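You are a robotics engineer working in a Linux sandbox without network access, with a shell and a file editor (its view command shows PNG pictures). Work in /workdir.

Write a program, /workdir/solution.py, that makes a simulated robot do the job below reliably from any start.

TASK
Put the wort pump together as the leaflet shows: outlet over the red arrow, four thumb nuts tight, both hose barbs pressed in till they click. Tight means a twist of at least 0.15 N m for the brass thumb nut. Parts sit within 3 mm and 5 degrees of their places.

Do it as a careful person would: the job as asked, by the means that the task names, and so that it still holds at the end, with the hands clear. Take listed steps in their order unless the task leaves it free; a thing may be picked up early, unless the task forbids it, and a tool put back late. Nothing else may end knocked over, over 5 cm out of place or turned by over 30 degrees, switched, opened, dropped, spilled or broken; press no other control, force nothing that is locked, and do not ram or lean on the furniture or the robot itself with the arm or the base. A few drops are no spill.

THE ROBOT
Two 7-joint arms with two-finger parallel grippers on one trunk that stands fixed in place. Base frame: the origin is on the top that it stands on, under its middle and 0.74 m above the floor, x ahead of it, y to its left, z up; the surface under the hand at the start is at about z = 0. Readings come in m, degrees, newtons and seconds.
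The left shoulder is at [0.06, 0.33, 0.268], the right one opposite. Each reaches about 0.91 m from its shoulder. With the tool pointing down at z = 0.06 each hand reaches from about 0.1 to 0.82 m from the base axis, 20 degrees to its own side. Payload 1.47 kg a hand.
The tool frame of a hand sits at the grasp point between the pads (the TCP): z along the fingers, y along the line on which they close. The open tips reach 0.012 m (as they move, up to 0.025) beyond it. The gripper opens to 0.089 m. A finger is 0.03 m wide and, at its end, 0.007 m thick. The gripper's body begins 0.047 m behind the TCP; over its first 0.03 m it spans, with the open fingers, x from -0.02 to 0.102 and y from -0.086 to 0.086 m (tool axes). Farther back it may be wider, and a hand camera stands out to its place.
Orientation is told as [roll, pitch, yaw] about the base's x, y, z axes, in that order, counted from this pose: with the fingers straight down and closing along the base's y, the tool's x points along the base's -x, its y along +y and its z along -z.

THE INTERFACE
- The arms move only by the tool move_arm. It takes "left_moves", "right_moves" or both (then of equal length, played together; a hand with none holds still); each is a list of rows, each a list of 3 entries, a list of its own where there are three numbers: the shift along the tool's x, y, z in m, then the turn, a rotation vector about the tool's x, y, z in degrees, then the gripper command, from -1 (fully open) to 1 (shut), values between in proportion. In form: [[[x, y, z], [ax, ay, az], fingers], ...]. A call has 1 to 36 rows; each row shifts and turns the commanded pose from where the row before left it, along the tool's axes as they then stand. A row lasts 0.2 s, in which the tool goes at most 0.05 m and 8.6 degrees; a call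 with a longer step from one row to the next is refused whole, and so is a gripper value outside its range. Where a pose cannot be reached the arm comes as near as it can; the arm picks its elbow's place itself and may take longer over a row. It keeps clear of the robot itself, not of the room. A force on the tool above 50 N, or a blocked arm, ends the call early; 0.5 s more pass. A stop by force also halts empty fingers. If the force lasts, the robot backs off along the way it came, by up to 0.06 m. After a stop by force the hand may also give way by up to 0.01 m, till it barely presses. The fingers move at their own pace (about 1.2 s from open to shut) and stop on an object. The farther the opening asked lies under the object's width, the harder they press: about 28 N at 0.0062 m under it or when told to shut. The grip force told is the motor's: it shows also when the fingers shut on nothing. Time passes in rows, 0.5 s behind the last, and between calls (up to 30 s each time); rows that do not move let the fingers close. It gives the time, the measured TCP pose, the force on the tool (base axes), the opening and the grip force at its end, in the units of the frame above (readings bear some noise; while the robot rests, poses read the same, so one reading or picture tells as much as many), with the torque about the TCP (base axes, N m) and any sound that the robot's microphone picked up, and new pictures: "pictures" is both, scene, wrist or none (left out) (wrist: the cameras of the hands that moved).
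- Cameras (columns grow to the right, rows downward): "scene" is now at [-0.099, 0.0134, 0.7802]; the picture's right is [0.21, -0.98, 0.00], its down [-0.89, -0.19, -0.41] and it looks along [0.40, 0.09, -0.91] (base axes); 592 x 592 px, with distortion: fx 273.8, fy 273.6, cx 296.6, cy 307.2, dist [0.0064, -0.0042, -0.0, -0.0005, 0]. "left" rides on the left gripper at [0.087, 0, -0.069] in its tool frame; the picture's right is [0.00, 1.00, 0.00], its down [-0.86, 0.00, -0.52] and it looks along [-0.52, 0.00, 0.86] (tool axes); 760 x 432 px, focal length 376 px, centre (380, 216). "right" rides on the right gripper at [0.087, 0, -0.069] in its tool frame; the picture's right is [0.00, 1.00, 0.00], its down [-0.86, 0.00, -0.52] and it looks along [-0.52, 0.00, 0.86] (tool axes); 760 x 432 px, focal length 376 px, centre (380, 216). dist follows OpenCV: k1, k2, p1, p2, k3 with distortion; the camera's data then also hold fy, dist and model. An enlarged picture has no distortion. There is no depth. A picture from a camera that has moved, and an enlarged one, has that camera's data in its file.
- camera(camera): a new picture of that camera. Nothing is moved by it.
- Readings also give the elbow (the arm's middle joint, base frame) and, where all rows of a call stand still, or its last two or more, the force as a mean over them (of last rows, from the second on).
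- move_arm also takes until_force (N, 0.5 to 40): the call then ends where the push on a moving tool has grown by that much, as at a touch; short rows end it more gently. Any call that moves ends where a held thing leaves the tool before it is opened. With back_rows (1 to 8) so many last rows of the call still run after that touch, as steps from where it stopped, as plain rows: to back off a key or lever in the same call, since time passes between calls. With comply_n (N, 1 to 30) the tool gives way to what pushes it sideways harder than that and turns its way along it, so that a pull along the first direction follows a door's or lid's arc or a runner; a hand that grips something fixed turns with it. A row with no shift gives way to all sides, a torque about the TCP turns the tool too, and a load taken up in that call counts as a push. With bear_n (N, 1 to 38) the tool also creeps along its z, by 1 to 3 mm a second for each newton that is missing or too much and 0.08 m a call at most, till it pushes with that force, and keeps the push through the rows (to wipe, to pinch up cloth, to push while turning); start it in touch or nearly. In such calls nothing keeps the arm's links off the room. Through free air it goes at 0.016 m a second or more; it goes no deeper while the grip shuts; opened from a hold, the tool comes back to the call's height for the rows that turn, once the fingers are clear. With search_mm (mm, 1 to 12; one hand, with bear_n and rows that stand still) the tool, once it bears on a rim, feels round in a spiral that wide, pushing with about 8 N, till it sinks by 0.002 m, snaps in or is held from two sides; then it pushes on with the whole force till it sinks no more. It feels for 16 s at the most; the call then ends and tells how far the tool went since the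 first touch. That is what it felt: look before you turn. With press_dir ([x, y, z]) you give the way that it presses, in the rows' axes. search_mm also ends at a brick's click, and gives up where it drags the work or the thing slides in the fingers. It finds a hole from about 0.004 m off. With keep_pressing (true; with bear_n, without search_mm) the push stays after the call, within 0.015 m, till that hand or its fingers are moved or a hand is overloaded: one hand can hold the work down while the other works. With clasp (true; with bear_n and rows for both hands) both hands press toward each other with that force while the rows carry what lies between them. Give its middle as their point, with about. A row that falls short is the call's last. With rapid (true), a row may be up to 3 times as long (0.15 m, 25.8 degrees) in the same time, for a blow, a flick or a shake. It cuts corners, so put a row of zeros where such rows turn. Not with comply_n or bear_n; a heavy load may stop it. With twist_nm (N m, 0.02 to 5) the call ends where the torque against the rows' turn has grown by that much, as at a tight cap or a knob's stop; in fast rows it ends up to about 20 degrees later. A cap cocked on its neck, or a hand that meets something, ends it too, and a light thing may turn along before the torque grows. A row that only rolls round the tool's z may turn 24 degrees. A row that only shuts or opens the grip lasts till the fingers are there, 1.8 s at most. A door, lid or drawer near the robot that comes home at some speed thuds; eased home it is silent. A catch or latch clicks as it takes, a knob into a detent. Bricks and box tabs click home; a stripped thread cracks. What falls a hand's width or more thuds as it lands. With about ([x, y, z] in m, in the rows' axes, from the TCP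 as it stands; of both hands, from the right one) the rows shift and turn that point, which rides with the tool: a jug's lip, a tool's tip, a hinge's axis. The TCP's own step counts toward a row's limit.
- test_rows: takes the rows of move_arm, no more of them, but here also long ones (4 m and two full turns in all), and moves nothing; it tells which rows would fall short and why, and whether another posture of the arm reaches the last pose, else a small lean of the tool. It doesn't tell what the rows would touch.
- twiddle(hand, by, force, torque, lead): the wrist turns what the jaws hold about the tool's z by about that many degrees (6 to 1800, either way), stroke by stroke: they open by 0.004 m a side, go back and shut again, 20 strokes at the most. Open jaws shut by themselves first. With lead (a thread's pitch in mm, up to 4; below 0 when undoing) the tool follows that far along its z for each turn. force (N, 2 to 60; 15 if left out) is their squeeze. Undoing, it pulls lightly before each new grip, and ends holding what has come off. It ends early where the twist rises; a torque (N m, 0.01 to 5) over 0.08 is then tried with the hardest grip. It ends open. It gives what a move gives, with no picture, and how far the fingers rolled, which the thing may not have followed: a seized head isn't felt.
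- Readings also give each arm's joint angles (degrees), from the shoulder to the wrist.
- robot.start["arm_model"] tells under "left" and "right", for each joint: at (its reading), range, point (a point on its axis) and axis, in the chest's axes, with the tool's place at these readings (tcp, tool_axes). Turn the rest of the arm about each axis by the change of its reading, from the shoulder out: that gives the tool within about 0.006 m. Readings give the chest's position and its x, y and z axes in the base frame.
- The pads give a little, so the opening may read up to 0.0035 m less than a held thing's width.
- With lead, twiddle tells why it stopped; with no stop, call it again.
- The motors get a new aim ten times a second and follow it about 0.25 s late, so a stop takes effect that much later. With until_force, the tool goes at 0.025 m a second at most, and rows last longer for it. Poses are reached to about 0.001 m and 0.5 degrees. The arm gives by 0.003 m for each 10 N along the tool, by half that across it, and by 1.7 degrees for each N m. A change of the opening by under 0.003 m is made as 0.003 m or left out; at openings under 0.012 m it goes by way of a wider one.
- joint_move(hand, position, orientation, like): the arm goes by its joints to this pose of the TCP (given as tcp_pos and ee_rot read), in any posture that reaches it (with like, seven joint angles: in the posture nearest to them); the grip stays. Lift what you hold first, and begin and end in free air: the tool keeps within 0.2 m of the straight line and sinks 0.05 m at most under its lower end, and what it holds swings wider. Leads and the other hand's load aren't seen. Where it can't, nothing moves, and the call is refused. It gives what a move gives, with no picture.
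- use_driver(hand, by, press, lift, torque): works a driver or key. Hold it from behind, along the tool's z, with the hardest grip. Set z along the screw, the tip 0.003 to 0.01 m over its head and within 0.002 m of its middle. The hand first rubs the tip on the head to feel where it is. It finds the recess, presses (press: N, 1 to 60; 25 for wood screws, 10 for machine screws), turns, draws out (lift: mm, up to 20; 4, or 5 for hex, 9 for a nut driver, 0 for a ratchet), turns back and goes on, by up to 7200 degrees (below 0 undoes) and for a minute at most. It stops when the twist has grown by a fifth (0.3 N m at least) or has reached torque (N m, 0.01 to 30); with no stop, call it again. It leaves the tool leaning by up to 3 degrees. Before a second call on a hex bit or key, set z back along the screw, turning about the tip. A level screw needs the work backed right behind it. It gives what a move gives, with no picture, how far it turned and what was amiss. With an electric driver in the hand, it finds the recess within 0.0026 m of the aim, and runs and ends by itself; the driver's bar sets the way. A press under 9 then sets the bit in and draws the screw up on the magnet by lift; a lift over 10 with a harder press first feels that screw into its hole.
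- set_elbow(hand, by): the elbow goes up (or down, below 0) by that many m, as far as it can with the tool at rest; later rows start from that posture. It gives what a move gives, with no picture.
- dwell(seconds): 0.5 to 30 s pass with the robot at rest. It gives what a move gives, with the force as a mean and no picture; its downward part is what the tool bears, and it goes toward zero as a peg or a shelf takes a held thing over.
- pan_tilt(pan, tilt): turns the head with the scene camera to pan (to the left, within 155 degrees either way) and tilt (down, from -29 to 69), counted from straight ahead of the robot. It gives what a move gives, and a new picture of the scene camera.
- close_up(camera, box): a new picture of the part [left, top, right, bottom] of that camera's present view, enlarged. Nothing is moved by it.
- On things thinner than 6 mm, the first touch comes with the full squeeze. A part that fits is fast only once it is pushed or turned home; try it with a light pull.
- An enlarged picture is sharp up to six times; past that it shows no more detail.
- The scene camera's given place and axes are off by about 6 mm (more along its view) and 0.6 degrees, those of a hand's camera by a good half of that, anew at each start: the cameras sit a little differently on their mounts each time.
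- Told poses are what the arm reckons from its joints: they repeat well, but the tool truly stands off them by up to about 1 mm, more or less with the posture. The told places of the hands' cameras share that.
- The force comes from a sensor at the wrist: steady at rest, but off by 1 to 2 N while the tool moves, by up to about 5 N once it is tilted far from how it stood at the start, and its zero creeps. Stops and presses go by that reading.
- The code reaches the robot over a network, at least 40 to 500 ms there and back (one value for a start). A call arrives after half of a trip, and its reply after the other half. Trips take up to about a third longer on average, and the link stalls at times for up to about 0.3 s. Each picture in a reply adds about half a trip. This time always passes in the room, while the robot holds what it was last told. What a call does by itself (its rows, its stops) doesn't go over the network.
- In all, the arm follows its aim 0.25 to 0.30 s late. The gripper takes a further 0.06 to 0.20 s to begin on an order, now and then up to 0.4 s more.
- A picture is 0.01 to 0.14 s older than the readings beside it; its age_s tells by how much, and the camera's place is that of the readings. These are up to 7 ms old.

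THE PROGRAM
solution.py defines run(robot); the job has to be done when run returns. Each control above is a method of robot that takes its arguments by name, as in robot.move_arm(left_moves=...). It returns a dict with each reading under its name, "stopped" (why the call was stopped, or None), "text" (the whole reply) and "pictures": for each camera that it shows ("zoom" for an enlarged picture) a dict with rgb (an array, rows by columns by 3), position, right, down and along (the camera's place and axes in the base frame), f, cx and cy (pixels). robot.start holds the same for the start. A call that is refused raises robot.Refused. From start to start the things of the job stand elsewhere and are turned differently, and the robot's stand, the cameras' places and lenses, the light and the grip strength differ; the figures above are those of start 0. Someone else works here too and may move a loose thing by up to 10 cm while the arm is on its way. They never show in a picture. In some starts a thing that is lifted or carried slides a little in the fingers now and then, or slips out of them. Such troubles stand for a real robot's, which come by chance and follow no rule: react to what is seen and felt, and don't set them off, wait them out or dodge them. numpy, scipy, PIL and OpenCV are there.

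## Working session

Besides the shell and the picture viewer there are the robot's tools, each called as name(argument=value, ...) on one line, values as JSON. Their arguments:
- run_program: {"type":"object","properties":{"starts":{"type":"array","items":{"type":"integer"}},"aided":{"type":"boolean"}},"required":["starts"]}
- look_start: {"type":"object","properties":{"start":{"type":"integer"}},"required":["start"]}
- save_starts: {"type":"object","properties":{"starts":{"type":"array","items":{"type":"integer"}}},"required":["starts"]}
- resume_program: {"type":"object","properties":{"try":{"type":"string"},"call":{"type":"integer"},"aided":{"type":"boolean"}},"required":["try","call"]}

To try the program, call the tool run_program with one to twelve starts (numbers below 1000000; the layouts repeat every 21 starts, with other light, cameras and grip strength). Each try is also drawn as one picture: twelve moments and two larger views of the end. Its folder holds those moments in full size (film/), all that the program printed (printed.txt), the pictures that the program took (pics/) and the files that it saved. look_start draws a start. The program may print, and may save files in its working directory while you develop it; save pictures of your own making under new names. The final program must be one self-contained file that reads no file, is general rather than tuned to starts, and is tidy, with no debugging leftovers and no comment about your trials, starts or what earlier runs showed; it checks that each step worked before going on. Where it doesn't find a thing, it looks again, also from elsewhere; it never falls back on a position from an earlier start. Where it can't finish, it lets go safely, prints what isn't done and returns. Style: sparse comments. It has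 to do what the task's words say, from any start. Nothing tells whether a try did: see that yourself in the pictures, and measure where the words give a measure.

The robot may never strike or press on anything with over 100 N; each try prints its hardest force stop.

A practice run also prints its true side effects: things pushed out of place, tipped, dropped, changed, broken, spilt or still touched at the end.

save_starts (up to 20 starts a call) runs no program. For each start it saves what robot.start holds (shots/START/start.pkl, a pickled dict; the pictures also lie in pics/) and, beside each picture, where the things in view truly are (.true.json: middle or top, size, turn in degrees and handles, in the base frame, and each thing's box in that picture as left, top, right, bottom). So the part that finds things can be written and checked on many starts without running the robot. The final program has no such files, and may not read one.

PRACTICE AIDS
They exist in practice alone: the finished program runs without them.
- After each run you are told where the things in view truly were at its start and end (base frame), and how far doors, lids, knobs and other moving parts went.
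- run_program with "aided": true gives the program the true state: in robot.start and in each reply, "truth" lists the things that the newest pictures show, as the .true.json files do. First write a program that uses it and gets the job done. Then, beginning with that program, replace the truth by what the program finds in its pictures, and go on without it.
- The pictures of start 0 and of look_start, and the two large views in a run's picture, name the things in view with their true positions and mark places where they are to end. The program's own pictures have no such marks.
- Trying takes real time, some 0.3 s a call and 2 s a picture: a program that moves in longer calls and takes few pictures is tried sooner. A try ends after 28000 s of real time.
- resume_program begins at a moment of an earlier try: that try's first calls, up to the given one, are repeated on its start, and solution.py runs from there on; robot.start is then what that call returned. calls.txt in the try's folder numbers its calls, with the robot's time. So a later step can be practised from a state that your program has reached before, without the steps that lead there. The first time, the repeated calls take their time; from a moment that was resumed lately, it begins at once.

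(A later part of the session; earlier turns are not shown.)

```bash
cd /workdir && wc -l src/*.py
```

```text
   147 src/10_kin.py
   232 src/20_shapes.py
   172 src/30_space.py
   224 src/40_vision.py
   236 src/45_detect.py
   376 src/50_rig.py
   315 src/60_world.py
   356 src/70_plan.py
   182 src/80_handle.py
   421 src/90_job.py
  2661 total
```

```bash
cd /workdir && cat src/90_job.py
```

```text
# ---------------------------------------------------------------- the job

@dataclass
class Step:
    """A part, its seat on the motor, and the heights above that where it meets its guide and where it comes to rest."""
    kind: str
    seat_mm: tuple
    entry: float
    proud: float = 0.0
    part: Part = None
    turned: float = 0.0
    clicks: int = 0

    @property
    def rest(self):
        return frame(p=np.array(self.seat_mm) / 1000 + self.proud * UP)


def leaflet_steps():
    return [Step("housing", (0, 0, 66), 0.043), Step("shaft", (0, 0, 69), 0.012), Step("washer", (0, 0, 78), 0.039),
            Step("impeller", (0, 0, 83), 0.034), Step("washer", (0, 0, 106), 0.011), Step("seal", (0, 0, 106), 0.006),
            *(Step("sleeve", (x, y, 94), 0.037) for x, y in STUDS_MM), Step("cover", (0, 0, 112), 0.019),
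            *(Step("nut", (x, y, 120), 0.011, 0.006) for x, y in STUDS_MM),
            Step("blue barb", (0, 0, 128), 0.012, 0.0015), Step("red barb", (62, 0, 104), 0.012, 0.0015)]


def is_tight(twists):
    """The pads ride over the knurl at about 0.2 N m and readings are noisy: a lower twist has to show more often."""
    peak = np.mean(sorted(twists)[-3:])
    return twists[-1] > 0.245 or len(twists) >= 10 and peak > 0.2 or len(twists) >= 24 and peak > 0.175


TRIES = 14
NUT_PITCH = 0.001
BARB_PUSHES = (24, 33)
SHAFT_LEAN = 0.0012


class Job(Handler):
    def __init__(self, robot):
        super().__init__(robot)
        self.steps = leaflet_steps()

    def persist(self, action, *arguments):
        """Try an action till it works, choosing the arms' ways more freely each time."""
        for tried in range(TRIES):
            self.variety = min(0.04 * tried, 0.3)
            try:
                return action(*arguments)
            except Exception as why:
                dbg("SETBACK", why, "" if isinstance(why, Setback) else _tb.format_exc())
                if tried == TRIES - 1:
                    raise
                print(f"Trying again: {why}.")

    def do(self, step):
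        self.dead_ends, self.daring, step.clicks = [], 0.0, self.clicks
        self.persist(self.advance, step)

    def advance(self, step):
        if self.stale:
            self.resurvey()
        if step.part is None:
            self.mount(step)
        if step.turned < 500:
            self.confirm(step)
        if step.kind == "nut":
            self.tighten(step)
        elif step.proud:
            self.press_home(step)

    # ---- bringing a part to its seat

    def mount(self, step):
        hand = self.holder(step)
        if not hand and step.kind == "cover":
            self.straighten_shaft()
        hand = hand or self.fetch(step.kind, step.rest)
        try:
            self.insert(hand, step)
            self.deliver(step, self.let_go(hand, self.motor.T @ step.rest))
        except Setback:
            near = self.astray.get(step.kind, (np.zeros(3),))[0]
            if not hand.load and np.linalg.norm((near - (self.motor.T @ step.rest)[:3, 3])[:2]) < 0.02:
                self.deliver(step, Part(step.kind, self.motor.T @ step.rest))
            raise

    def deliver(self, step, part):
        step.part, part.seat = part, step.rest
        self.parts.append(part)

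    def holder(self, step):
        """The hand that holds a part which it can seat, if there is one. Any other load is put aside."""
        for hand in [hand for hand in self.hands if hand.load]:
            self.check_load(hand)
            if (hand.load.kind == step.kind and hand.hold.failures < 2
                    and self.ways_to_seat(hand, step.kind, hand.hold, step.rest)):
                return hand
            self.put_aside(hand)
        return None

    def fetch(self, kind, seat):
        """Get a part of this kind into a hand that can seat it."""
        for _ in range(5):
            self.search(kind)
            parts, known = self.loose(kind)[:self.wanted(kind)], {}
            parts = [part for part in parts if part.bottom > 0.05 and self.variety < 0.25] or parts
            plans = [(way, part, None) for part in parts for way in [self.direct_plan(part, seat, known)] if way]
            for part in parts:
                plan = None if plans else self.relay_plan(part, seat, known)
                plans += [(plan[0], part, plan[1])] if plan else []
            if not plans:
                self.make_room(parts)
                continue
            way, part, layover = max(plans, key=lambda plan: plan[0].merit)
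            dbg("plan", kind, part.middle.round(3), round(part.tilt), way.hand.name, "lean", round(way.hold.lean), "merit", round(way.merit, 2), layover is not None)
            if not way.hand.calibrated:
                self.calibrate(way.hand)
                continue
            self.take(part, way)
            if layover is None:
                return way.hand
            self.set_down(way.hand, [layover])
        raise Setback(f"the {kind} could not be brought to the pump")

    def make_room(self, parts):
        """Where none of these parts can be fetched: make sure how they lie, else move one or its neighbour."""
        for part in parts:
            if not part.located:
                part.doubtful = True
                return
        for part in parts:
            moved, way, push = *self.clearing_plan(part), None
            if not way and part.bottom < 0.05:
                moved, way, push = part, *self.nudging_plan(part)
            if not way:
                part.doubtful = True
                continue
            dbg("room", moved.kind, way.hand.name, push)
            if moved.doubtful:
                self.settle_doubts(moved.kind)
            elif not way.hand.calibrated:
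                self.calibrate(way.hand)
            elif push is not None:
                self.nudge(part, way, push)
            else:
                self.take(moved, way)
                self.put_aside(way.hand)
            return
        self.daring = min(self.daring + 0.0045, 0.009)
        raise Setback(f"no way to take the {parts[0].kind}")

    def hover(self, hand, step):
        """Bring the held part over its seat, and measure how it is held."""
        for _ in range(3):
            ways = self.ways_to_seat(hand, step.kind, hand.hold, step.rest)
            if not ways:
                break
            self.travel(hand, ways[0].postures[0], ways[0].postures[1:])
            if not self.measure_load(hand):
                return ways[0]
        hand.hold.failures += 1
        raise Setback(f"no way to seat the {step.kind} as it is held")

    def insert(self, hand, step):
        way, entry = self.hover(hand, step), step.entry - step.proud
        height = hand.aim[2, 3]
        try:
            if self.pump_in_view(hand) and self.pump_shows(hand, hand.aim) > 0.2:
                self.sight_pump(hand)
            else:
                self.peek(hand)
            place = self.motor.T @ step.rest
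            if step.kind in ("washer", "impeller"):
                place = shifted(place, self.shaft_lean(hand))
            tool = nearest_turn(step.kind, place, hand.hold, self.pose(hand))
            self.glide(hand, shifted(tool, (entry + 0.004) * UP), 0.005)
            self.lower(hand, tool, way.drop, entry)
        except Setback:
            self.withdraw(hand, height)
            raise

    def shaft_in(self, view):
        """How well the tip of the shaft shows in a view, and how far it stands off the pump's axis."""
        shaft = next(part for part in self.fitted if part.kind == "shaft")
        view = view.behind(self.around(shaft))
        T = align(view, shaft.shape, shaft.T, 0.003)[1]
        share, T = fit(view, shaft.shape, T, (0.002, 0.002, 0, 0, 0, 0), reach=0.0008)
        dbg("shaft", round(share, 2), ((T - shaft.T)[:3, 3] * 1000).round(2))
        keep(view, shaft.shape, T, "shaft")
        return share > 0.4, (T - shaft.T)[:3, 3] * (share > 0.4)

    def shaft_lean(self, hand):
        view = self.look(hand, apply(self.motor.T, (0, 0, 0.11)), 0.04)
        return self.shaft_in(view.behind(self.load_solids(hand, 0.001)))[1]

    def straighten_shaft(self):
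        """The cover's socket only finds a shaft that stands about straight, so nip its tip if it leans."""
        for _ in range(2):
            hand = self.face_pump(self.motor)
            self.sight_pump(hand)
            lean = self.shaft_lean(hand)
            if np.linalg.norm(lean) < SHAFT_LEAN:
                return
            way = self.nipping_plan(lean)
            with self.down_at(way, NIP_OPEN) as tool:
                self.glide(way.hand, tool, 0.004, touch=0.002)
                self.line(way.hand, opening=0)

    def lower(self, hand, tool, drop, entry):
        """Bring the part down to within drop of its seat, feeling for the way wherever it catches."""
        kind, goal = hand.load.kind, shifted(tool, (drop - 0.001 if drop else -0.002) * UP)
        enough = np.clip(entry - drop - 0.0006, -0.0002, 0.005 if entry > 0.03 else 0.0024)
        misses, before = 0, np.inf

        def gap():
            self.check_load(hand)
            dbg("lowered", kind, ((self.pose(hand) - tool)[:3, 3] * 1000).round(1), "drop", round(drop, 4))
            return self.pose(hand)[2, 3] - tool[2, 3] - drop

        while misses < 3:
            self.line(hand, goal, step=0.003, until_force=6)
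            left = gap()
            if left > max(enough, before - 0.001):
                self.line(hand, bear_n=6 if "barb" in kind else 9, search_mm=3, press_dir=(-tool[2, :3]).tolist())
                before, left = left, gap()
                goal[:2, 3] = self.pose(hand)[:2, 3]
                if left > max(enough, before - 0.0015):
                    misses, goal[:2, 3] = misses + 1, tool[:2, 3] + self.random.normal(0, 0.0005, 2)
                    self.line(hand, shifted(hand.aim, 0.003 * UP))
                    self.line(hand, frame(goal[:3, :3], (*goal[:2, 3], hand.aim[2, 3])), step=0.001, until_force=6)
                elif drop and left < -0.002:
                    self.line(hand, goal, step=0.003)
            if left < enough:
                return
            before = left
        raise Setback(f"the {kind} does not go down to its seat")

    def withdraw(self, hand, height):
        """Lift the part off the pump again; where it sticks, leave it there to be taken anew."""
        if not hand.load:
            self.line(hand, opening=self.width(hand) + SEAT_PLAY)
        above = shifted(hand.aim, max(height - hand.aim[2, 3], 0) * UP)
        stopped = self.line(hand, above, step=0.005, until_force=12)["stopped"]
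        self.check_load(hand)
        if hand.load:
            hand.hold.failures += 1
        if hand.load and stopped:
            self.parts.append(self.let_go(hand, self.pose(hand) @ hand.hold.T))
            self.parts[-1].doubtful = True

    def face_pump(self, part, anew=False):
        """A hand whose camera looks at the pump, and at this part of it."""
        hand = min(self.hands, key=lambda hand: np.linalg.norm(hand.aim[:3, 3] - part.middle))
        if not anew and hand.calibrated and self.pump_in_view(hand) and hand.aim[2, 3] < 0.3:
            return hand
        hand = self.face(apply(self.motor.T, (0, 0, 0.11)), 0.17, (10, 25), part.halo())
        if not hand:
            raise Setback("no camera can look at the pump")
        return hand

    def shows_seated(self, hand, step):
        part = step.part
        view = self.look(hand, apply(self.motor.T, (0, 0, 0.11)), 0.14)
        try:
            self.move_motor(self.match_pump(view, self.doubt))
        except Setback:
            return False
        if part.kind == "impeller":
            orange = colour_masks(view)["orange"][0][silhouette(view, part.solids())]
            return orange.any() and orange.mean() > 0.25 and self.shaft_in(view)[0]
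        view = view.behind(self.around(part))
        heights = np.arange(0, step.entry + 0.004, 0.002)
        matches = [align(view, part.shape, shifted(part.T, z * UP), 0)[0] for z in heights]
        dbg("confirm", step.kind, np.round(matches, 2).tolist())
        keep(view, part.shape, part.T, "confirm")
        return max(matches[:2]) > max(0.4, 0.96 * max(matches))

    def confirm(self, step):
        """Make sure by pictures that the part is on its seat. If it is not, it counts as loose again."""
        part = step.part
        if not any(self.shows_seated(self.face_pump(part, anew), step) for anew in (False, True)):
            found, seat = self.locate(part), self.motor.T @ step.rest
            off = apply(inverse(seat), part.middle) - part.shape.middle
            askew = angle_between(part.T, seat) if part.shape.symmetry == 360 else part.tilt
            if not found or np.hypot(*off[:2]) > 0.003 or not -0.002 - step.proud < off[2] < 0.0025 or askew > 5:
                step.part = part.seat = None
                if not found:
                    self.miss(part)
                raise Setback(f"the {step.kind} is not on its seat")
            part.T = seat
        self.stale = False

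    # ---- fastening

    @contextmanager
    def down_at(self, way, opening):
        """Go to just above the way's end, give that end as the hand reckons it from there, and leave it afterwards."""
        hand, end = way.hand, apply(inverse(self.motor.T), way.tool[:3, 3])
        if not hand.calibrated:
            self.calibrate(hand)
        self.line(hand, opening=opening)
        self.travel(hand, way.postures[0], way.postures[1:])
        self.sight_pump(hand)
        tool = frame(way.tool[:3, :3], apply(self.motor.T, end))
        self.line(hand, shifted(tool, 0.025 * UP))
        try:
            yield tool
        finally:
            self.line(hand, opening=opening)
            self.rise(hand)

    def seated(self, step):
        step.proud = 0.0
        step.part.seat = step.rest
        self.move_motor(self.motor.T)

    def tighten(self, step):
        way, span = self.screwing_plan(step.part)
        dbg("screw", way.hand.name, span, round(way.merit, 2), way.postures[1].round(), way.postures[-1].round())
        with self.down_at(way, NUT_OPEN) as tool:
            self.glide(way.hand, tool, 0.004)
            self.screw(way.hand, step, span)
        self.seated(step)

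    def roll(self, hand, by, pace, **options):
        """Turn the held nut, following its thread."""
        count, lead = int(np.ceil(by / pace)), 1.3 * NUT_PITCH / 360
        rows = [[[0, 0, lead * by / count], [0, 0, by / count], 1]] * count
        return self.play(hand, rows, hand.aim @ frame(yawed(by), (0, 0, lead * by)), **options)

    def can_roll(self, hand, by):
        rows = [[[0, 0, 0], [0, 0, 24], grip_for(hand.opening)]] * int(by // 24)
        return "fall short" not in self.call("test_rows", **{hand.name + "_moves": rows})["text"]

    def regrip(self, hand, home, rolled):
        """Open, roll back to the start of the stroke, and shut again."""
        back, count = (inverse(hand.aim) @ home)[:3, 3], int(abs(rolled) // 24.01) + 1
        still, opened = [0, 0, 0], grip_for(NUT_OPEN)
        rows = [[(yawed(rolled * i / count) @ back / count).tolist(), [0, 0, -rolled / count], opened]
                for i in range(count)]
        self.play(hand, [[still, still, opened], *rows, [still, still, 1]], home)

    def screw(self, hand, step, span):
        """Turn the nut stroke by stroke: fast till it is nearly down, slowly till it is snug, then bit by bit."""
        while span > 48 and not self.can_roll(hand, span):
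            span -= 48
        home, thread = hand.aim, 360 * step.proud / NUT_PITCH
        rolled, twists, at_rest = 0.0, [], [self.read(hand, "wrist_torque")[2]]
        step.turned = min(step.turned, thread)
        self.line(hand, opening=0)
        while step.turned < thread + 800 and len(twists) < 45:
            if rolled > span - 6:
                self.regrip(hand, home, rolled)
                rolled = 0.0
                at_rest.append(self.read(hand, "wrist_torque")[2])
            if not self.holds(hand, GRIPS["nut"][0]):
                raise Setback("the jaws did not close on the nut")
            free, snug = thread - 100 - step.turned, bool(twists)
            if snug:
                self.roll(hand, 6, 6)
            else:
                by, pace = (min(span - rolled, free), 24) if free > 12 else (span - rolled, 8)
                snug = bool(self.roll(hand, by, pace, twist_nm=0.12)["stopped"])
            now = wrap(heading((inverse(home) @ hand.aim)[:3, 0]) - span / 2) + span / 2
            step.turned, rolled = step.turned + now - rolled, min(now, span)
            twist = self.read(hand, "wrist_torque")[2] - np.median(at_rest)
            dbg("stroke", round(step.turned), snug, self.read(hand, "wrist_force"), round(twist, 2))
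            if SHORT: return
            twists += [twist] * snug
            if twists and is_tight(twists):
                if step.turned < thread - 500:
                    raise Setback("the nut sticks before it is down")
                return
            if len(twists) > 8 and max(twists) < 0.1:
                twists = []
        raise Setback("the nut turns without getting tight")

    def press_home(self, step):
        """Push the barb in with the shut fingers till it clicks."""
        way = self.pressing_plan(step.part)
        hand = way.hand
        with self.down_at(way, 0) as tool:
            self.line(hand, shifted(tool, 0.012 * UP))
            if not self.line(hand, shifted(tool, -0.012 * UP), step=0.003, until_force=4)["stopped"]:
                raise Setback(f"the {step.kind} is not there to be pressed")
            for force in BARB_PUSHES:
                self.play(hand, [[[0, 0, 0], [0, 0, 0], 1]] * 6, hand.aim, bear_n=force)
                dbg("press", force, ((self.pose(hand) - tool)[:3, 3] * 1000).round(1), self.clicks - step.clicks)
                if self.clicks > step.clicks:
                    break
            else:
                raise Setback(f"the {step.kind} did not click")
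        self.line(hand, opening=NUT_OPEN)
        self.seated(step)

    def stand_down(self):
        for hand in self.hands:
            if hand.load:
                self.put_aside(hand)
            self.park(hand)


def run(robot):
    job = Job(robot)
    undone = list(job.steps)
    try:
        job.persist(job.survey)
        while undone:
            job.do(undone[0])
            undone.pop(0)
    except Exception as why:
        print(f"Giving up: {why}. Not done: {', '.join(step.kind for step in undone)}.")
    try:
        job.persist(job.stand_down)
    except Exception as why:
        print(f"The arms could not be put away: {why}.")
    if not undone:
        print("The pump is assembled.")
```

```bash
cd /workdir && cat src/60_world.py src/80_handle.py
```

```text
# ---------------------------------------------------------------- what lies where

LABEL = np.array([(x, y, 0.008) for x in np.linspace(0.048, 0.07, 8) for y in np.linspace(-0.02, 0.02, 12)])


def level(T, z=0.0):
    return frame(yawed(heading(T[:3, 0])), (T[0, 3], T[1, 3], z))


class World(Rig):
    """Keeps track of the parts."""

    def __init__(self, robot):
        super().__init__(robot)
        self.motor = self.board = None
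        self.arrow_seen = self.stale = False
        self.barren = []
        self.doubt = 0.03

    @property
    def fitted(self):
        return [part for part in self.parts if part.seat is not None and part is not self.motor]

    def wanted(self, kind):
        return COUNTS[kind] - sum(part.kind == kind for part in self.fitted)

    def loose(self, kind):
        return sorted((p for p in self.parts if p.kind == kind and p.seat is None), key=lambda p: -p.score)

    def around(self, part, margin=0.0):
        return [solid for other in self.parts if other is not part for solid in other.solids(margin)]

    def move_motor(self, T):
        for part in [self.motor] + self.fitted:
            part.T = T @ part.seat

    def note(self, view, hand=None):
        """Take in the loose parts that a view shows, and forget those that it shows to be gone."""
        known = [self.motor, self.board] + self.fitted
        seen = detect(view, [kind for kind in COUNTS if self.wanted(kind)], self.bench, known, self.fallen)
        view = view.behind(s for p in known for s in p.solids(0.003))
        for part in seen:
            part.score *= 1.3 if hand else 1
            part.doubtful = part.kind in self.fallen
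        for old in [p for p in self.parts if p not in known]:
            twin = min(seen, key=lambda p: np.linalg.norm(p.middle - old.middle), default=None)
            same = twin and twin.kind == old.kind
            near = max(0.025, 0.7 * max(2 * old.shape.radius, old.shape.height)) if same else 0.014
            if twin and np.linalg.norm(twin.middle - old.middle) < near:
                seen.remove(twin)
                if old.located or twin.score < (0.6 if hand else 1) * old.score:
                    continue
                if same and abs(twin.tilt - old.tilt) > 20:
                    twin.T = shifted(old.T, (twin.middle - old.middle) * (1, 1, 0))
                old.kind, old.shape, old.T, old.score = twin.kind, twin.shape, twin.T, twin.score
            elif (hand and view.contains(view.project(old.middle), 40) and view.outline(old.shape, old.T)[3] > 0.9
                  and align(view, old.shape, old.T, 0.012)[0] < LOOKS[old.kind][2] and not old.located):
                self.miss(old)
        self.parts += seen
        for kind in COUNTS:
            ranked = self.loose(kind)
            self.parts = [p for p in self.parts if p not in ranked[self.wanted(kind):]
                          or p.located or p.score > 0.7 * ranked[0].score]
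        self.unseen &= ~view.shows(self.spots, 25)
        return view

    # ---- with the head's camera

    def find_large(self, whole, kind):
        pixels = [p for mask in colour_masks(whole)[LOOKS[kind][0]] for p in blobs_of(whole, mask, 0.05)]
        for spot in [s for s in whole.hit(np.reshape(pixels, (-1, 2)), 0.03) if on_bench(self.bench, s)][:3]:
            found = detect(self.look_from_head(whole, spot, 0.42), [kind], self.bench)
            if found:
                return found[0]
        return None

    def overview(self, swivel=0):
        """Fold the arms away and take a picture of the bench with the head's camera."""
        for hand in self.hands:
            self.park(hand)
        pan = heading(apply(self.bench, (-0.45, 0, 0)) - self.robot.start["pictures"]["scene"]["position"])
        return View(self.call("pan_tilt", pan=pan + swivel, tilt=60)["pictures"]["scene"], self.head_mount)

    def scan(self, whole):
        return [self.note(self.look_from_head(whole, apply(self.bench, (x, y, 0)), 0.5))
                for x in (-0.22, -0.62) for y in (0.36, 0, -0.36)]

    def survey(self):
        """Find the room, the motor and the board, set the cameras right by them, and then find the parts."""
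        self.parts, self.clutter, self.head_mount, self.arrow_seen = [], 0.15, np.eye(4), False
        self.map_room(View(self.robot.start["pictures"]["scene"]), 0.015)
        whole = self.overview(self.random.uniform(-15, 15) if self.variety else 0)
        self.map_room(whole, 0.015)
        self.motor, self.board = self.find_large(whole, "motor"), self.find_large(whole, "board")
        if not (self.motor and self.board):
            raise Setback("the motor or the parts board is not to be seen")
        self.motor.seat, self.parts, self.clutter = np.eye(4), [self.motor, self.board], 0.06
        seen = self.landmarks()
        self.calibrate(min(self.hands, key=lambda hand: self.random.normal(0, self.variety)
                           + abs(np.linalg.norm(hand.arm.base - self.motor.T[:3, 3]) - 0.42)))
        self.calibrate_head(whole, seen if self.measure_board() else seen[:1])
        whole = self.overview()
        self.map_room(whole, 0.0)
        self.find_board(whole)
        grid = np.mgrid[-BENCH[0] + 0.02:-0.02:0.025, -BENCH[1] / 2 + 0.02:BENCH[1] / 2:0.025, 0.012:1]
        spots = apply(self.bench, grid.reshape(3, -1).T)
        room = gap_to_solids(spots[:, None], np.zeros(1), self.room + CAMERA_MAST + self.motor.solids())
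        self.spots = spots[(room > 0.005) & np.all([np.linalg.norm(spots - h.arm.base, axis=1) > 0.07
                                                    for h in self.hands], 0)]
        self.spots[self.board.solids()[0].distance(self.spots) < 0, 2] += BOARD_TOP
        self.unseen = np.ones(len(self.spots), bool)
        self.scan(whole)
        self.clutter, self.stale = 0.025, False

    def landmarks(self):
        return np.array([apply(self.motor.T, (0, 0, 0.06)), apply(self.board.T, (0, 0, BOARD_TOP))])

    def calibrate_head(self, whole, seen):
        """Find how the head's camera sits on its mount, from where it saw the landmarks."""
        spread = np.array([0.006, 0.006, 0.01, 0.6, 0.6, 0.6])

        def misses(x):
            truly = apply(inverse(whole.T @ nudged(np.eye(4), x * spread)), self.landmarks()[:len(seen)])
            pixels = whole.centre + whole.f * truly[:, :2] / truly[:, 2:]
            return np.r_[2 * (pixels - whole.project(seen)).ravel(), x]

        x = least_squares(misses, np.zeros(6)).x
        dbg("head", (seen - self.landmarks()[:len(seen)]).round(3).tolist(), x.round(1), misses(x)[:-6].round(1))
        self.head_mount = nudged(np.eye(4), x * spread)

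    def find_board(self, whole):
        board = self.find_large(whole, "board")
        dbg("board again", board and (board.middle - self.board.middle).round(3))
        if board and np.linalg.norm(board.middle - self.board.middle) > 0.008:
            self.parts = [p for p in self.parts
                          if p is self.board or self.board.solids()[0].distance(p.middle * (1, 1, 0)) > 0]
            self.board.T = board.T

    def resurvey(self):
        """Look over the bench again, since something is not where it was."""
        whole = self.overview(self.random.uniform(-8, 8))
        view, stack = self.look_from_head(whole, self.motor.middle, 0.42), Stack(self.fitted)
        match, T = max((align(view, stack, level(self.motor.T) @ frame(yawed(yaw)), 0.13)
                        for yaw in range(-42, 43, 6)), key=lambda trial: trial[0])
        T = fit(view, stack, T, yaw_spread(self.motor.shape, T), reach=0.004)[1]
        dbg("resurvey", round(match, 2), (T - self.motor.T)[:3, 3].round(3), round(angle_between(T, self.motor.T), 1))
        if match > 0.25 and (np.linalg.norm((T - self.motor.T)[:3, 3]) > 0.012 or angle_between(T, self.motor.T) > 4):
            self.move_motor(T)
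        self.find_board(whole)
        self.stale, self.doubt = False, 0.03
        return self.scan(whole)

    # ---- with the hands' cameras

    def calibrate(self, hand):
        """Find how the hand's camera sits on its mount, from views of the motor from several sides."""
        target, stack = apply(self.motor.T, (0, 0, 0.075)), Stack(self.fitted)
        hand.mount, hand.calibrated = np.eye(4), False
        viewpoints = self.viewpoints(hand, target, 0.25, (0, 30), self.motor.halo())
        if len(viewpoints[0]) < 4:
            raise Setback(f"the {hand.name} camera cannot look at the motor")
        views = self.views_around(hand, target, 0.21, viewpoints, 4)
        guesses = [self.match_pump(view, 0.04, np.linspace(-0.021, 0.021, 15)) for view in views]
        base = level(np.mean(guesses, 0))

        def motor(x):
            return nudged(base, x[6:])

        def place(x):
            return [v.T @ inverse(nudged(np.eye(4), x[:6])) @ inverse(v.T) @ motor(x) for v in views]

        spread = np.array([0.004, 0.004, 0.007, 0.4, 0.4, 0.4, 0.01, 0.01, 0.0004, 0.05, 0.05, 2])
        corners = box((-0.05, -0.05, 0.01), (0.05, 0.05, 0.11)).corners()
        start = least_squares(lambda x: np.r_[np.concatenate(
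            [(apply(T, corners) - apply(G, corners)).ravel() / 0.001 for T, G in zip(place(x * spread), guesses)]), x],
            np.zeros(12)).x * spread
        x, share = adjust(stack, views, place, spread, (5, 4, 3, 2.5, 2, 2), start=start)
        dbg("calibrated", hand.name, round(share, 2), (x[:6] * [1000, 1000, 1000, 1, 1, 1]).round(2), motor(x)[:3, 3].round(4))
        if share < 0.6 - self.variety:
            raise Setback(f"the {hand.name} camera's views of the motor do not agree")
        hand.mount = nudged(np.eye(4), x[:6])
        self.move_motor(motor(x))
        if not self.arrow_seen:
            self.find_arrow(views, place(x))
        hand.calibrated = True

    def find_arrow(self, views, frames):
        """Turn the motor's frame so that its x points to the red label."""
        red = np.zeros(2)
        for view, T in zip(views, frames):
            mask = colour_masks(view)["red"][0]
            for side in (0, 1):
                pixels = view.project(apply(T, LABEL @ yawed(180 * side)))
                u, v = np.round(pixels[view.contains(pixels)]).astype(int).T
                red[side] += mask[v, u].sum()
        if red.max() < 15 + 4 * red.min():
            raise Setback("the red arrow is not to be seen")
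        self.arrow_seen = True
        self.move_motor(self.motor.T @ frame(yawed(180 * np.argmax(red))))

    def match_pump(self, view, reach, heights=(0,)):
        """The motor's frame as this view shows it."""
        stack = Stack(self.fitted)
        match, T = max((align(view, stack, level(self.motor.T, z), reach) for z in heights), key=lambda trial: trial[0])
        share, T = fit(view, stack, T, (0.003, 0.003, 0.002, 0.25, 0.25, 1.5), reach=0.002)
        dbg("pump", round(match, 2), round(share, 2), ((T - self.motor.T)[:3, 3] * 1000).round(1), round(angle_between(T, self.motor.T), 2))
        keep(view, stack, T, "pump")
        if share < (0.3 if match > 0.2 else 0.45):
            self.stale = True
            raise Setback("the pump is not where it was")
        return T

    def face(self, target, distance, leans, points):
        """Aim the better placed hand's camera at a target, so that most of the points show. Gives that hand."""
        options = []
        for hand in self.hands:
            merits, postures, _ = self.viewpoints(hand, target, distance, leans, points)
            options += [(merits[k] + 0.6 * hand.calibrated, hand, postures[k]) for k in np.argsort(-merits)[:1]]
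        for _, hand, q in sorted(options, key=lambda option: -option[0]):
            with suppress(NoWay):
                self.travel(hand, q)
                return hand
        return None

    def measure_board(self):
        """Find the board closely, and tell whether that worked."""
        board = self.board
        hand = self.face(board.middle, 0.3, (15, 30), board.halo())
        if hand:
            view = self.look(hand).behind(self.motor.solids())
            share, T = fit(view, board.shape, align(view, board.shape, board.T, 0.045)[1],
                           yaw_spread(board.shape, board.T), reach=0.006)
            dbg("board", hand.name, round(share, 2), T[:3, 3].round(4))
            keep(view, board.shape, T, "board")
            if share > 0.3:
                board.T = T
        return hand and share > 0.3

    def inspect(self, target):
        """Look at the bench around a point."""
        near = self.spots[np.linalg.norm((self.spots - target)[:, :2], axis=1) < 0.12]
        unseen = self.spots[self.unseen & (np.linalg.norm((self.spots - target)[:, :2], axis=1) < 0.12)]
        hand = self.face(target, 0.3, (0, 15, 30, 50), np.vstack([[target] * 20, near[::4], unseen]))
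        return [self.note(self.look(hand), hand)] if hand else []

    def circle(self, part, distance, span, count):
        """Enlarged pictures of a part from several sides."""
        options = [(hand, self.viewpoints(hand, part.middle, distance, (-15, 0, 15, 50), part.halo()))
                   for hand in self.hands]
        hand, viewpoints = max(options, key=lambda option: len(option[1][0]) * (1 + option[0].calibrated))
        if len(viewpoints[0]) < 2:
            return []
        if not hand.calibrated:
            self.calibrate(hand)
        return self.views_around(hand, part.middle, span, viewpoints, count)

    def locate(self, part):
        """Find how a part lies, however that is; tell whether it is there at all."""
        size = part.shape.size
        views = [view.behind(self.around(part)) for view in self.circle(part, 0.14 + 0.8 * size, 1.2 * size + 0.05, 3)]
        T = triangulate(views, part.kind, part.middle) if views else None
        if T is None:
            return False
        part.T, part.score, part.doubtful, part.located = T, 1.2, False, True
        return not any(other.kind == part.kind and np.linalg.norm(other.middle - part.middle) < 0.011
                       for other in self.parts if other is not part)

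    # ---- searching

    def settle_doubts(self, kind):
        for part in [part for part in self.loose(kind) if part.doubtful]:
            if not self.locate(part) and (part.score < 0.6 or self.variety < 0.12):
                self.miss(part)
            part.doubtful, part.located = False, True

    def follow_up(self, kind, views, near, count):
        """Look closely at whatever in the views may be a fallen part of this kind, till that many are known."""
        self.settle_doubts(kind)
        places = [place for view in views if kind in self.fallen and self.count(kind) < count
                  for place in traces_of(view, kind, self.bench, self.parts)]
        tries = 0
        for place in sorted(places, key=lambda place: np.linalg.norm(place - near)):
            fresh = all(np.linalg.norm(place - other) > 0.025 for other in self.barren)
            if fresh and tries < 3 and self.count(kind) < count:
                part, tries = Part(kind, posed(kind, np.eye(3), place)), tries + 1
                dbg("trace", kind, place.round(3))
                if self.locate(part):
                    self.parts.append(part)
                else:
                    self.barren.append(place)

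    def search(self, kind):
        """Look for a part of this kind that has gone astray, and on till at least one loose one is known."""
        self.settle_doubts(kind)
        near, count = self.astray.get(kind, (self.motor.middle, 0))
        looks = [lambda: self.inspect(near * (1, 1, 0) + 0.012 * UP), self.resurvey,
                 lambda: self.circle(self.motor, 0.25, 0.24, 3)]
        for look in looks:
            if self.count(kind) < count:
                self.follow_up(kind, look(), near, count)
        self.astray.pop(kind, None)
        while self.unseen.any() and not self.loose(kind):
            spots = self.spots[self.unseen]
            crowd = (np.linalg.norm(spots[:, None] - spots, axis=2) < 0.08).sum(1)
            target = spots[np.argmax(0.005 * crowd * (not count) - np.linalg.norm(spots - near, axis=1))]
            dbg("inspect", kind, target.round(2), self.unseen.sum())
            self.unseen &= np.linalg.norm(self.spots - target, axis=1) > 0.04
            self.follow_up(kind, self.inspect(target), near, self.count(kind) + 1)
        if not self.loose(kind):
            self.unseen, self.barren = np.linalg.norm(self.spots - near, axis=1) < 0.4 + 4 * self.variety, []
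            self.fallen.add(kind)
            self.astray[kind] = near, self.count(kind) + 1
            raise Setback(f"no {kind} is to be seen")


# ---------------------------------------------------------------- taking and placing

def nearest_turn(kind, place, hold, tool):
    """The tool frame nearest to this one that puts the held part in its place."""
    now = inverse(place) @ tool @ hold.T
    yaw = np.degrees(np.arctan2(now[1, 0] - now[0, 1], now[0, 0] + now[1, 1]))
    symmetry = SHAPES[kind].symmetry
    yaw = symmetry * round(yaw / symmetry) if symmetry else yaw
    return place @ frame(yawed(yaw)) @ inverse(hold.T)


def likeliest_shift(shift, ray, radius):
    """One picture tells depth poorly: put a seen shift, along its line of sight, where it is likeliest."""
    depth = shift @ ray
    across = shift - depth * ray
    slid = np.linalg.norm(across) > (0.0013 if across[2] < 0 else 0.0026)
    weights = np.array([1, 1, 0.04 if slid else 1]) / 0.0007 ** 2
    trust = (radius / 2e-5) ** 2
    depth = (trust * depth - weights @ (across * ray)) / (trust + weights @ ray ** 2)
    return (across + depth * ray) * (1 if slid else 0.6)


class Handler(Planner):
    def measure(self, hand, part):
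        """Find a loose part closely, in an enlarged picture."""
        shape = part.shape
        view = self.look(hand, part.middle, 1.3 * shape.size + 0.016).behind(self.around(part))
        T = align(view, shape, part.T, 0.008)[1]
        if shape.symmetry == 360:
            mask = colour_masks(view)[LOOKS[part.kind][0]][0]
            trials = [align(view, shape, T @ frame(yawed(yaw)), 0.003) for yaw in range(0, 360, 90)]
            T = max(trials, key=lambda trial: trial[0] * overlap(view, Part(part.kind, trial[1]), mask) ** 2)[1]
        share, T = fit(view, shape, T, yaw_spread(shape, T), reach=0.002)
        dbg("measure", part.kind, round(share, 2), T[:3, 3].round(4), round(heading(T[:3, 0]), 1))
        keep(view, shape, T, "measure")
        if share < 0.35:
            part.score, part.doubtful = 0.5 * part.score, True
            raise Setback(f"the {part.kind} does not look as it should")
        part.T, part.located = T, True

    def take(self, part, way):
        hand, hold, kind, middle = way.hand, way.hold, part.kind, part.middle
        self.travel(hand, way.postures[0], way.postures[1:])
        self.note(self.look(hand), hand)
        if part not in self.parts or part.kind != kind or np.linalg.norm(part.middle - middle) > 0.03:
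            raise Setback(f"the {kind} is no longer there")
        self.line(hand, opening=hold.width + PICK_PLAY)
        self.measure(hand, part)
        ways = [w for w in self.ways_to_take(hand, part, hold) if angle_between(w.tool, way.tool) < 20]
        if not ways:
            raise Setback(f"the {part.kind} lies otherwise than it seemed")
        tool = min(ways, key=lambda w: angle_between(w.tool, way.tool)).tool
        above = shifted(tool, self.lift_for(part, hold) * UP)
        self.line(hand, above @ frame(p=(0, 0, -0.6 * PICK_BACK)))
        part.doubtful = True
        try:
            self.glide(hand, above, 0.005)
            self.glide(hand, shifted(tool, -0.0008 * UP * (part.kind == "washer")), 0.004, touch=0.002)
            self.grip(hand, part, hold)
            stopped = self.line(hand, above, step=0.006, until_force=14)["stopped"]
            self.check_load(hand)
            if stopped and "force" in stopped:
                hand.load = hand.hold = None
                self.parts.append(part)
                raise Setback(f"the {part.kind} does not come free")
        finally:
            if not hand.load:
                self.line(hand, opening=hold.width + PICK_PLAY)
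                self.line(hand, above, step=0.008)
            self.line(hand, above @ frame(p=(0, 0, -PICK_BACK)), step=0.015)
        self.check_load(hand)

    def nudge(self, part, way, push):
        """Push a part out of a corner with the shut fingers."""
        hand = way.hand
        self.line(hand, opening=0)
        self.travel(hand, way.postures[0], way.postures[1:])
        part.doubtful = True
        self.fallen.add(part.kind)
        try:
            self.glide(hand, shifted(way.tool, NUDGE_RISE * UP), 0.005)
            self.glide(hand, way.tool, 0.004, touch=0.004)
            self.line(hand, shifted(way.tool, push), step=0.004, until_force=5)
            part.T = shifted(part.T, 0.8 * (hand.aim - way.tool)[:3, 3])
        finally:
            self.line(hand, shifted(hand.aim, NUDGE_RISE * UP) @ frame(p=(0, 0, -PICK_BACK)), step=0.015)
            self.line(hand, opening=NUT_OPEN)

    def grip(self, hand, part, hold):
        self.line(hand, opening=0)
        if not self.holds(hand, hold.width):
            self.dead_ends.append(hand.aim)
            raise Setback(f"the jaws did not close on the {part.kind}")
        self.parts.remove(part)
        middle = part.shape.middle
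        offset = (apply(inverse(self.pose(hand)), part.middle) - apply(hold.T, middle)) * (1, 0, 1)
        hand.load, hand.hold = part, Hold(shifted(hold.T, offset), hold.width)

    def measure_load(self, hand):
        """Find how the part sits in the jaws, and tell whether it has moved there."""
        shape, tool, middle = hand.load.shape, self.pose(hand), hand.load.shape.middle
        T, axes = tool @ hand.hold.T, tool[:3, :3]
        view = self.look(hand, apply(T, middle), 1.25 * shape.size + 0.014)
        starts = [align(view, shape, nudged(T, np.array([0, 0, 0, 0, tilt, 0]), axes, middle), 0.009, tool[:3, 0])
                  for tilt in (0, 5, -5, 10, -10, 16, -16, 23, -23)]
        spin = 1.5 * bool(shape.symmetry)
        level_share, straight = fit(view, shape, starts[0][1], (0.002, 0.0005, 0.002, 0, 0, spin), axes, 0.002)
        share, tilted = fit(view, shape, max(starts, key=lambda start: start[0])[1],
                            (0.002, 0.0005, 0.002, 0.4, 2.5, spin), axes, 0.002)
        seen = straight if level_share > 0.8 * share else tilted
        shift = apply(seen, middle) - apply(T, middle)
        likeliest = likeliest_shift(shift, unit(apply(seen, middle) - view.eye), shape.radius)
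        dbg("in hand", hand.load.kind, round(level_share, 2), round(share, 2), "shift", (axes.T @ shift * 1000).round(1), (axes.T @ likeliest * 1000).round(1), "turn", *[(axes.T @ Rotation.from_matrix(X[:3, :3] @ T[:3, :3].T).as_rotvec(degrees=True)).round(1) for X in (seen, tilted)])
        keep(view, shape, seen, "load")
        if max(level_share, share) < 0.3:
            self.line(hand)
            self.check_load(hand)
            hand.hold.failures += 1
            raise Setback(f"the {hand.load.kind} does not show in the jaws as it should")
        hand.hold.T = inverse(tool) @ shifted(seen, likeliest - shift)
        return np.linalg.norm(likeliest) > 0.002 or angle_between(seen, T) > 3

    def load_solids(self, hand, margin):
        return Part(hand.load.kind, self.pose(hand) @ hand.hold.T).solids(margin) if hand.load else []

    def pump_in_view(self, hand):
        towards = apply(inverse(self.pose(hand)) @ self.motor.T, (0, 0, 0.11)) - CAMERA_AT
        return unit(towards) @ CAMERA_LOOK > np.cos(np.radians(24))

    def pump_shows(self, hand, tool):
        """The share of the pump's edges that would show past the load from this tool frame."""
        eye = apply(tool, CAMERA_AT)
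        points = apply(self.motor.T, Stack(self.fitted).edges(apply(inverse(self.motor.T), eye))[0])
        ahead = unit(points - eye) @ tool[:3, :3] @ CAMERA_LOOK > np.cos(np.radians(31))
        blockers = finger_solids(tool, hand.hold.width) + Part(hand.load.kind, tool @ hand.hold.T).solids(0.002)
        return (ahead & ~hidden(blockers, eye, points)).mean()

    def peek(self, hand):
        """Find the pump from a little way off, and come back."""
        home = self.joints(hand)
        tools = [shifted(hand.aim, yawed(yaw) @ (far, 0, 0.03)) for yaw in range(0, 360, 30) for far in (0.06, 0.11)]
        merits, postures = self.reach(hand, tools, self.balls(hand))
        shares = np.array([self.pump_shows(hand, tool) for tool in tools])
        merits = np.where(shares > 0.2, merits + 4 * shares, -np.inf)
        if np.isfinite(merits.max()):
            self.travel(hand, postures[np.argmax(merits), 0])
            self.sight_pump(hand)
            self.travel(hand, home)

    def sight_pump(self, hand):
        """Find the pump closely, as this hand reckons places in its present posture."""
        view = self.look(hand, apply(self.motor.T, (0, 0, 0.1)), 0.15).behind(self.load_solids(hand, 0.002))
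        self.move_motor(self.match_pump(view, self.doubt))
        self.doubt = 0.012

    def let_go(self, hand, place):
        """Open the jaws a little and rise clear of the part."""
        part, width, hand.load, hand.hold = Part(hand.load.kind, place, 1.0), hand.hold.width, None, None
        self.line(hand, opening=width + SEAT_PLAY)
        self.rise(hand)
        return part

    def set_down(self, hand, places):
        """Put the held part on the first of these places that the hand can get to."""
        for place in places:
            for way in self.ways_to_put(hand, hand.load.kind, hand.hold, place, 0.0, 0.008)[:1]:
                self.travel(hand, way.postures[0], way.postures[1:])
                self.line(hand, shifted(way.tool, 0.025 * UP), step=0.02)
                self.line(hand, shifted(way.tool, -0.0005 * UP), step=0.0025, until_force=4)
                self.check_load(hand)
                part = self.let_go(hand, place)
                part.doubtful = way.drop > 0.003 or part.tilt > 20 and not lies_flat(part)
                self.fallen.add(part.kind)
                return self.parts.append(part)
        raise Setback(f"no way to set the {hand.load.kind} down")

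    def put_aside(self, hand):
        part = hand.load
        self.set_down(hand, [T for as_it_lay in (False, True) for spot in self.free_spots(part)
                             for T in self.layovers(part, spot, as_it_lay)])
```

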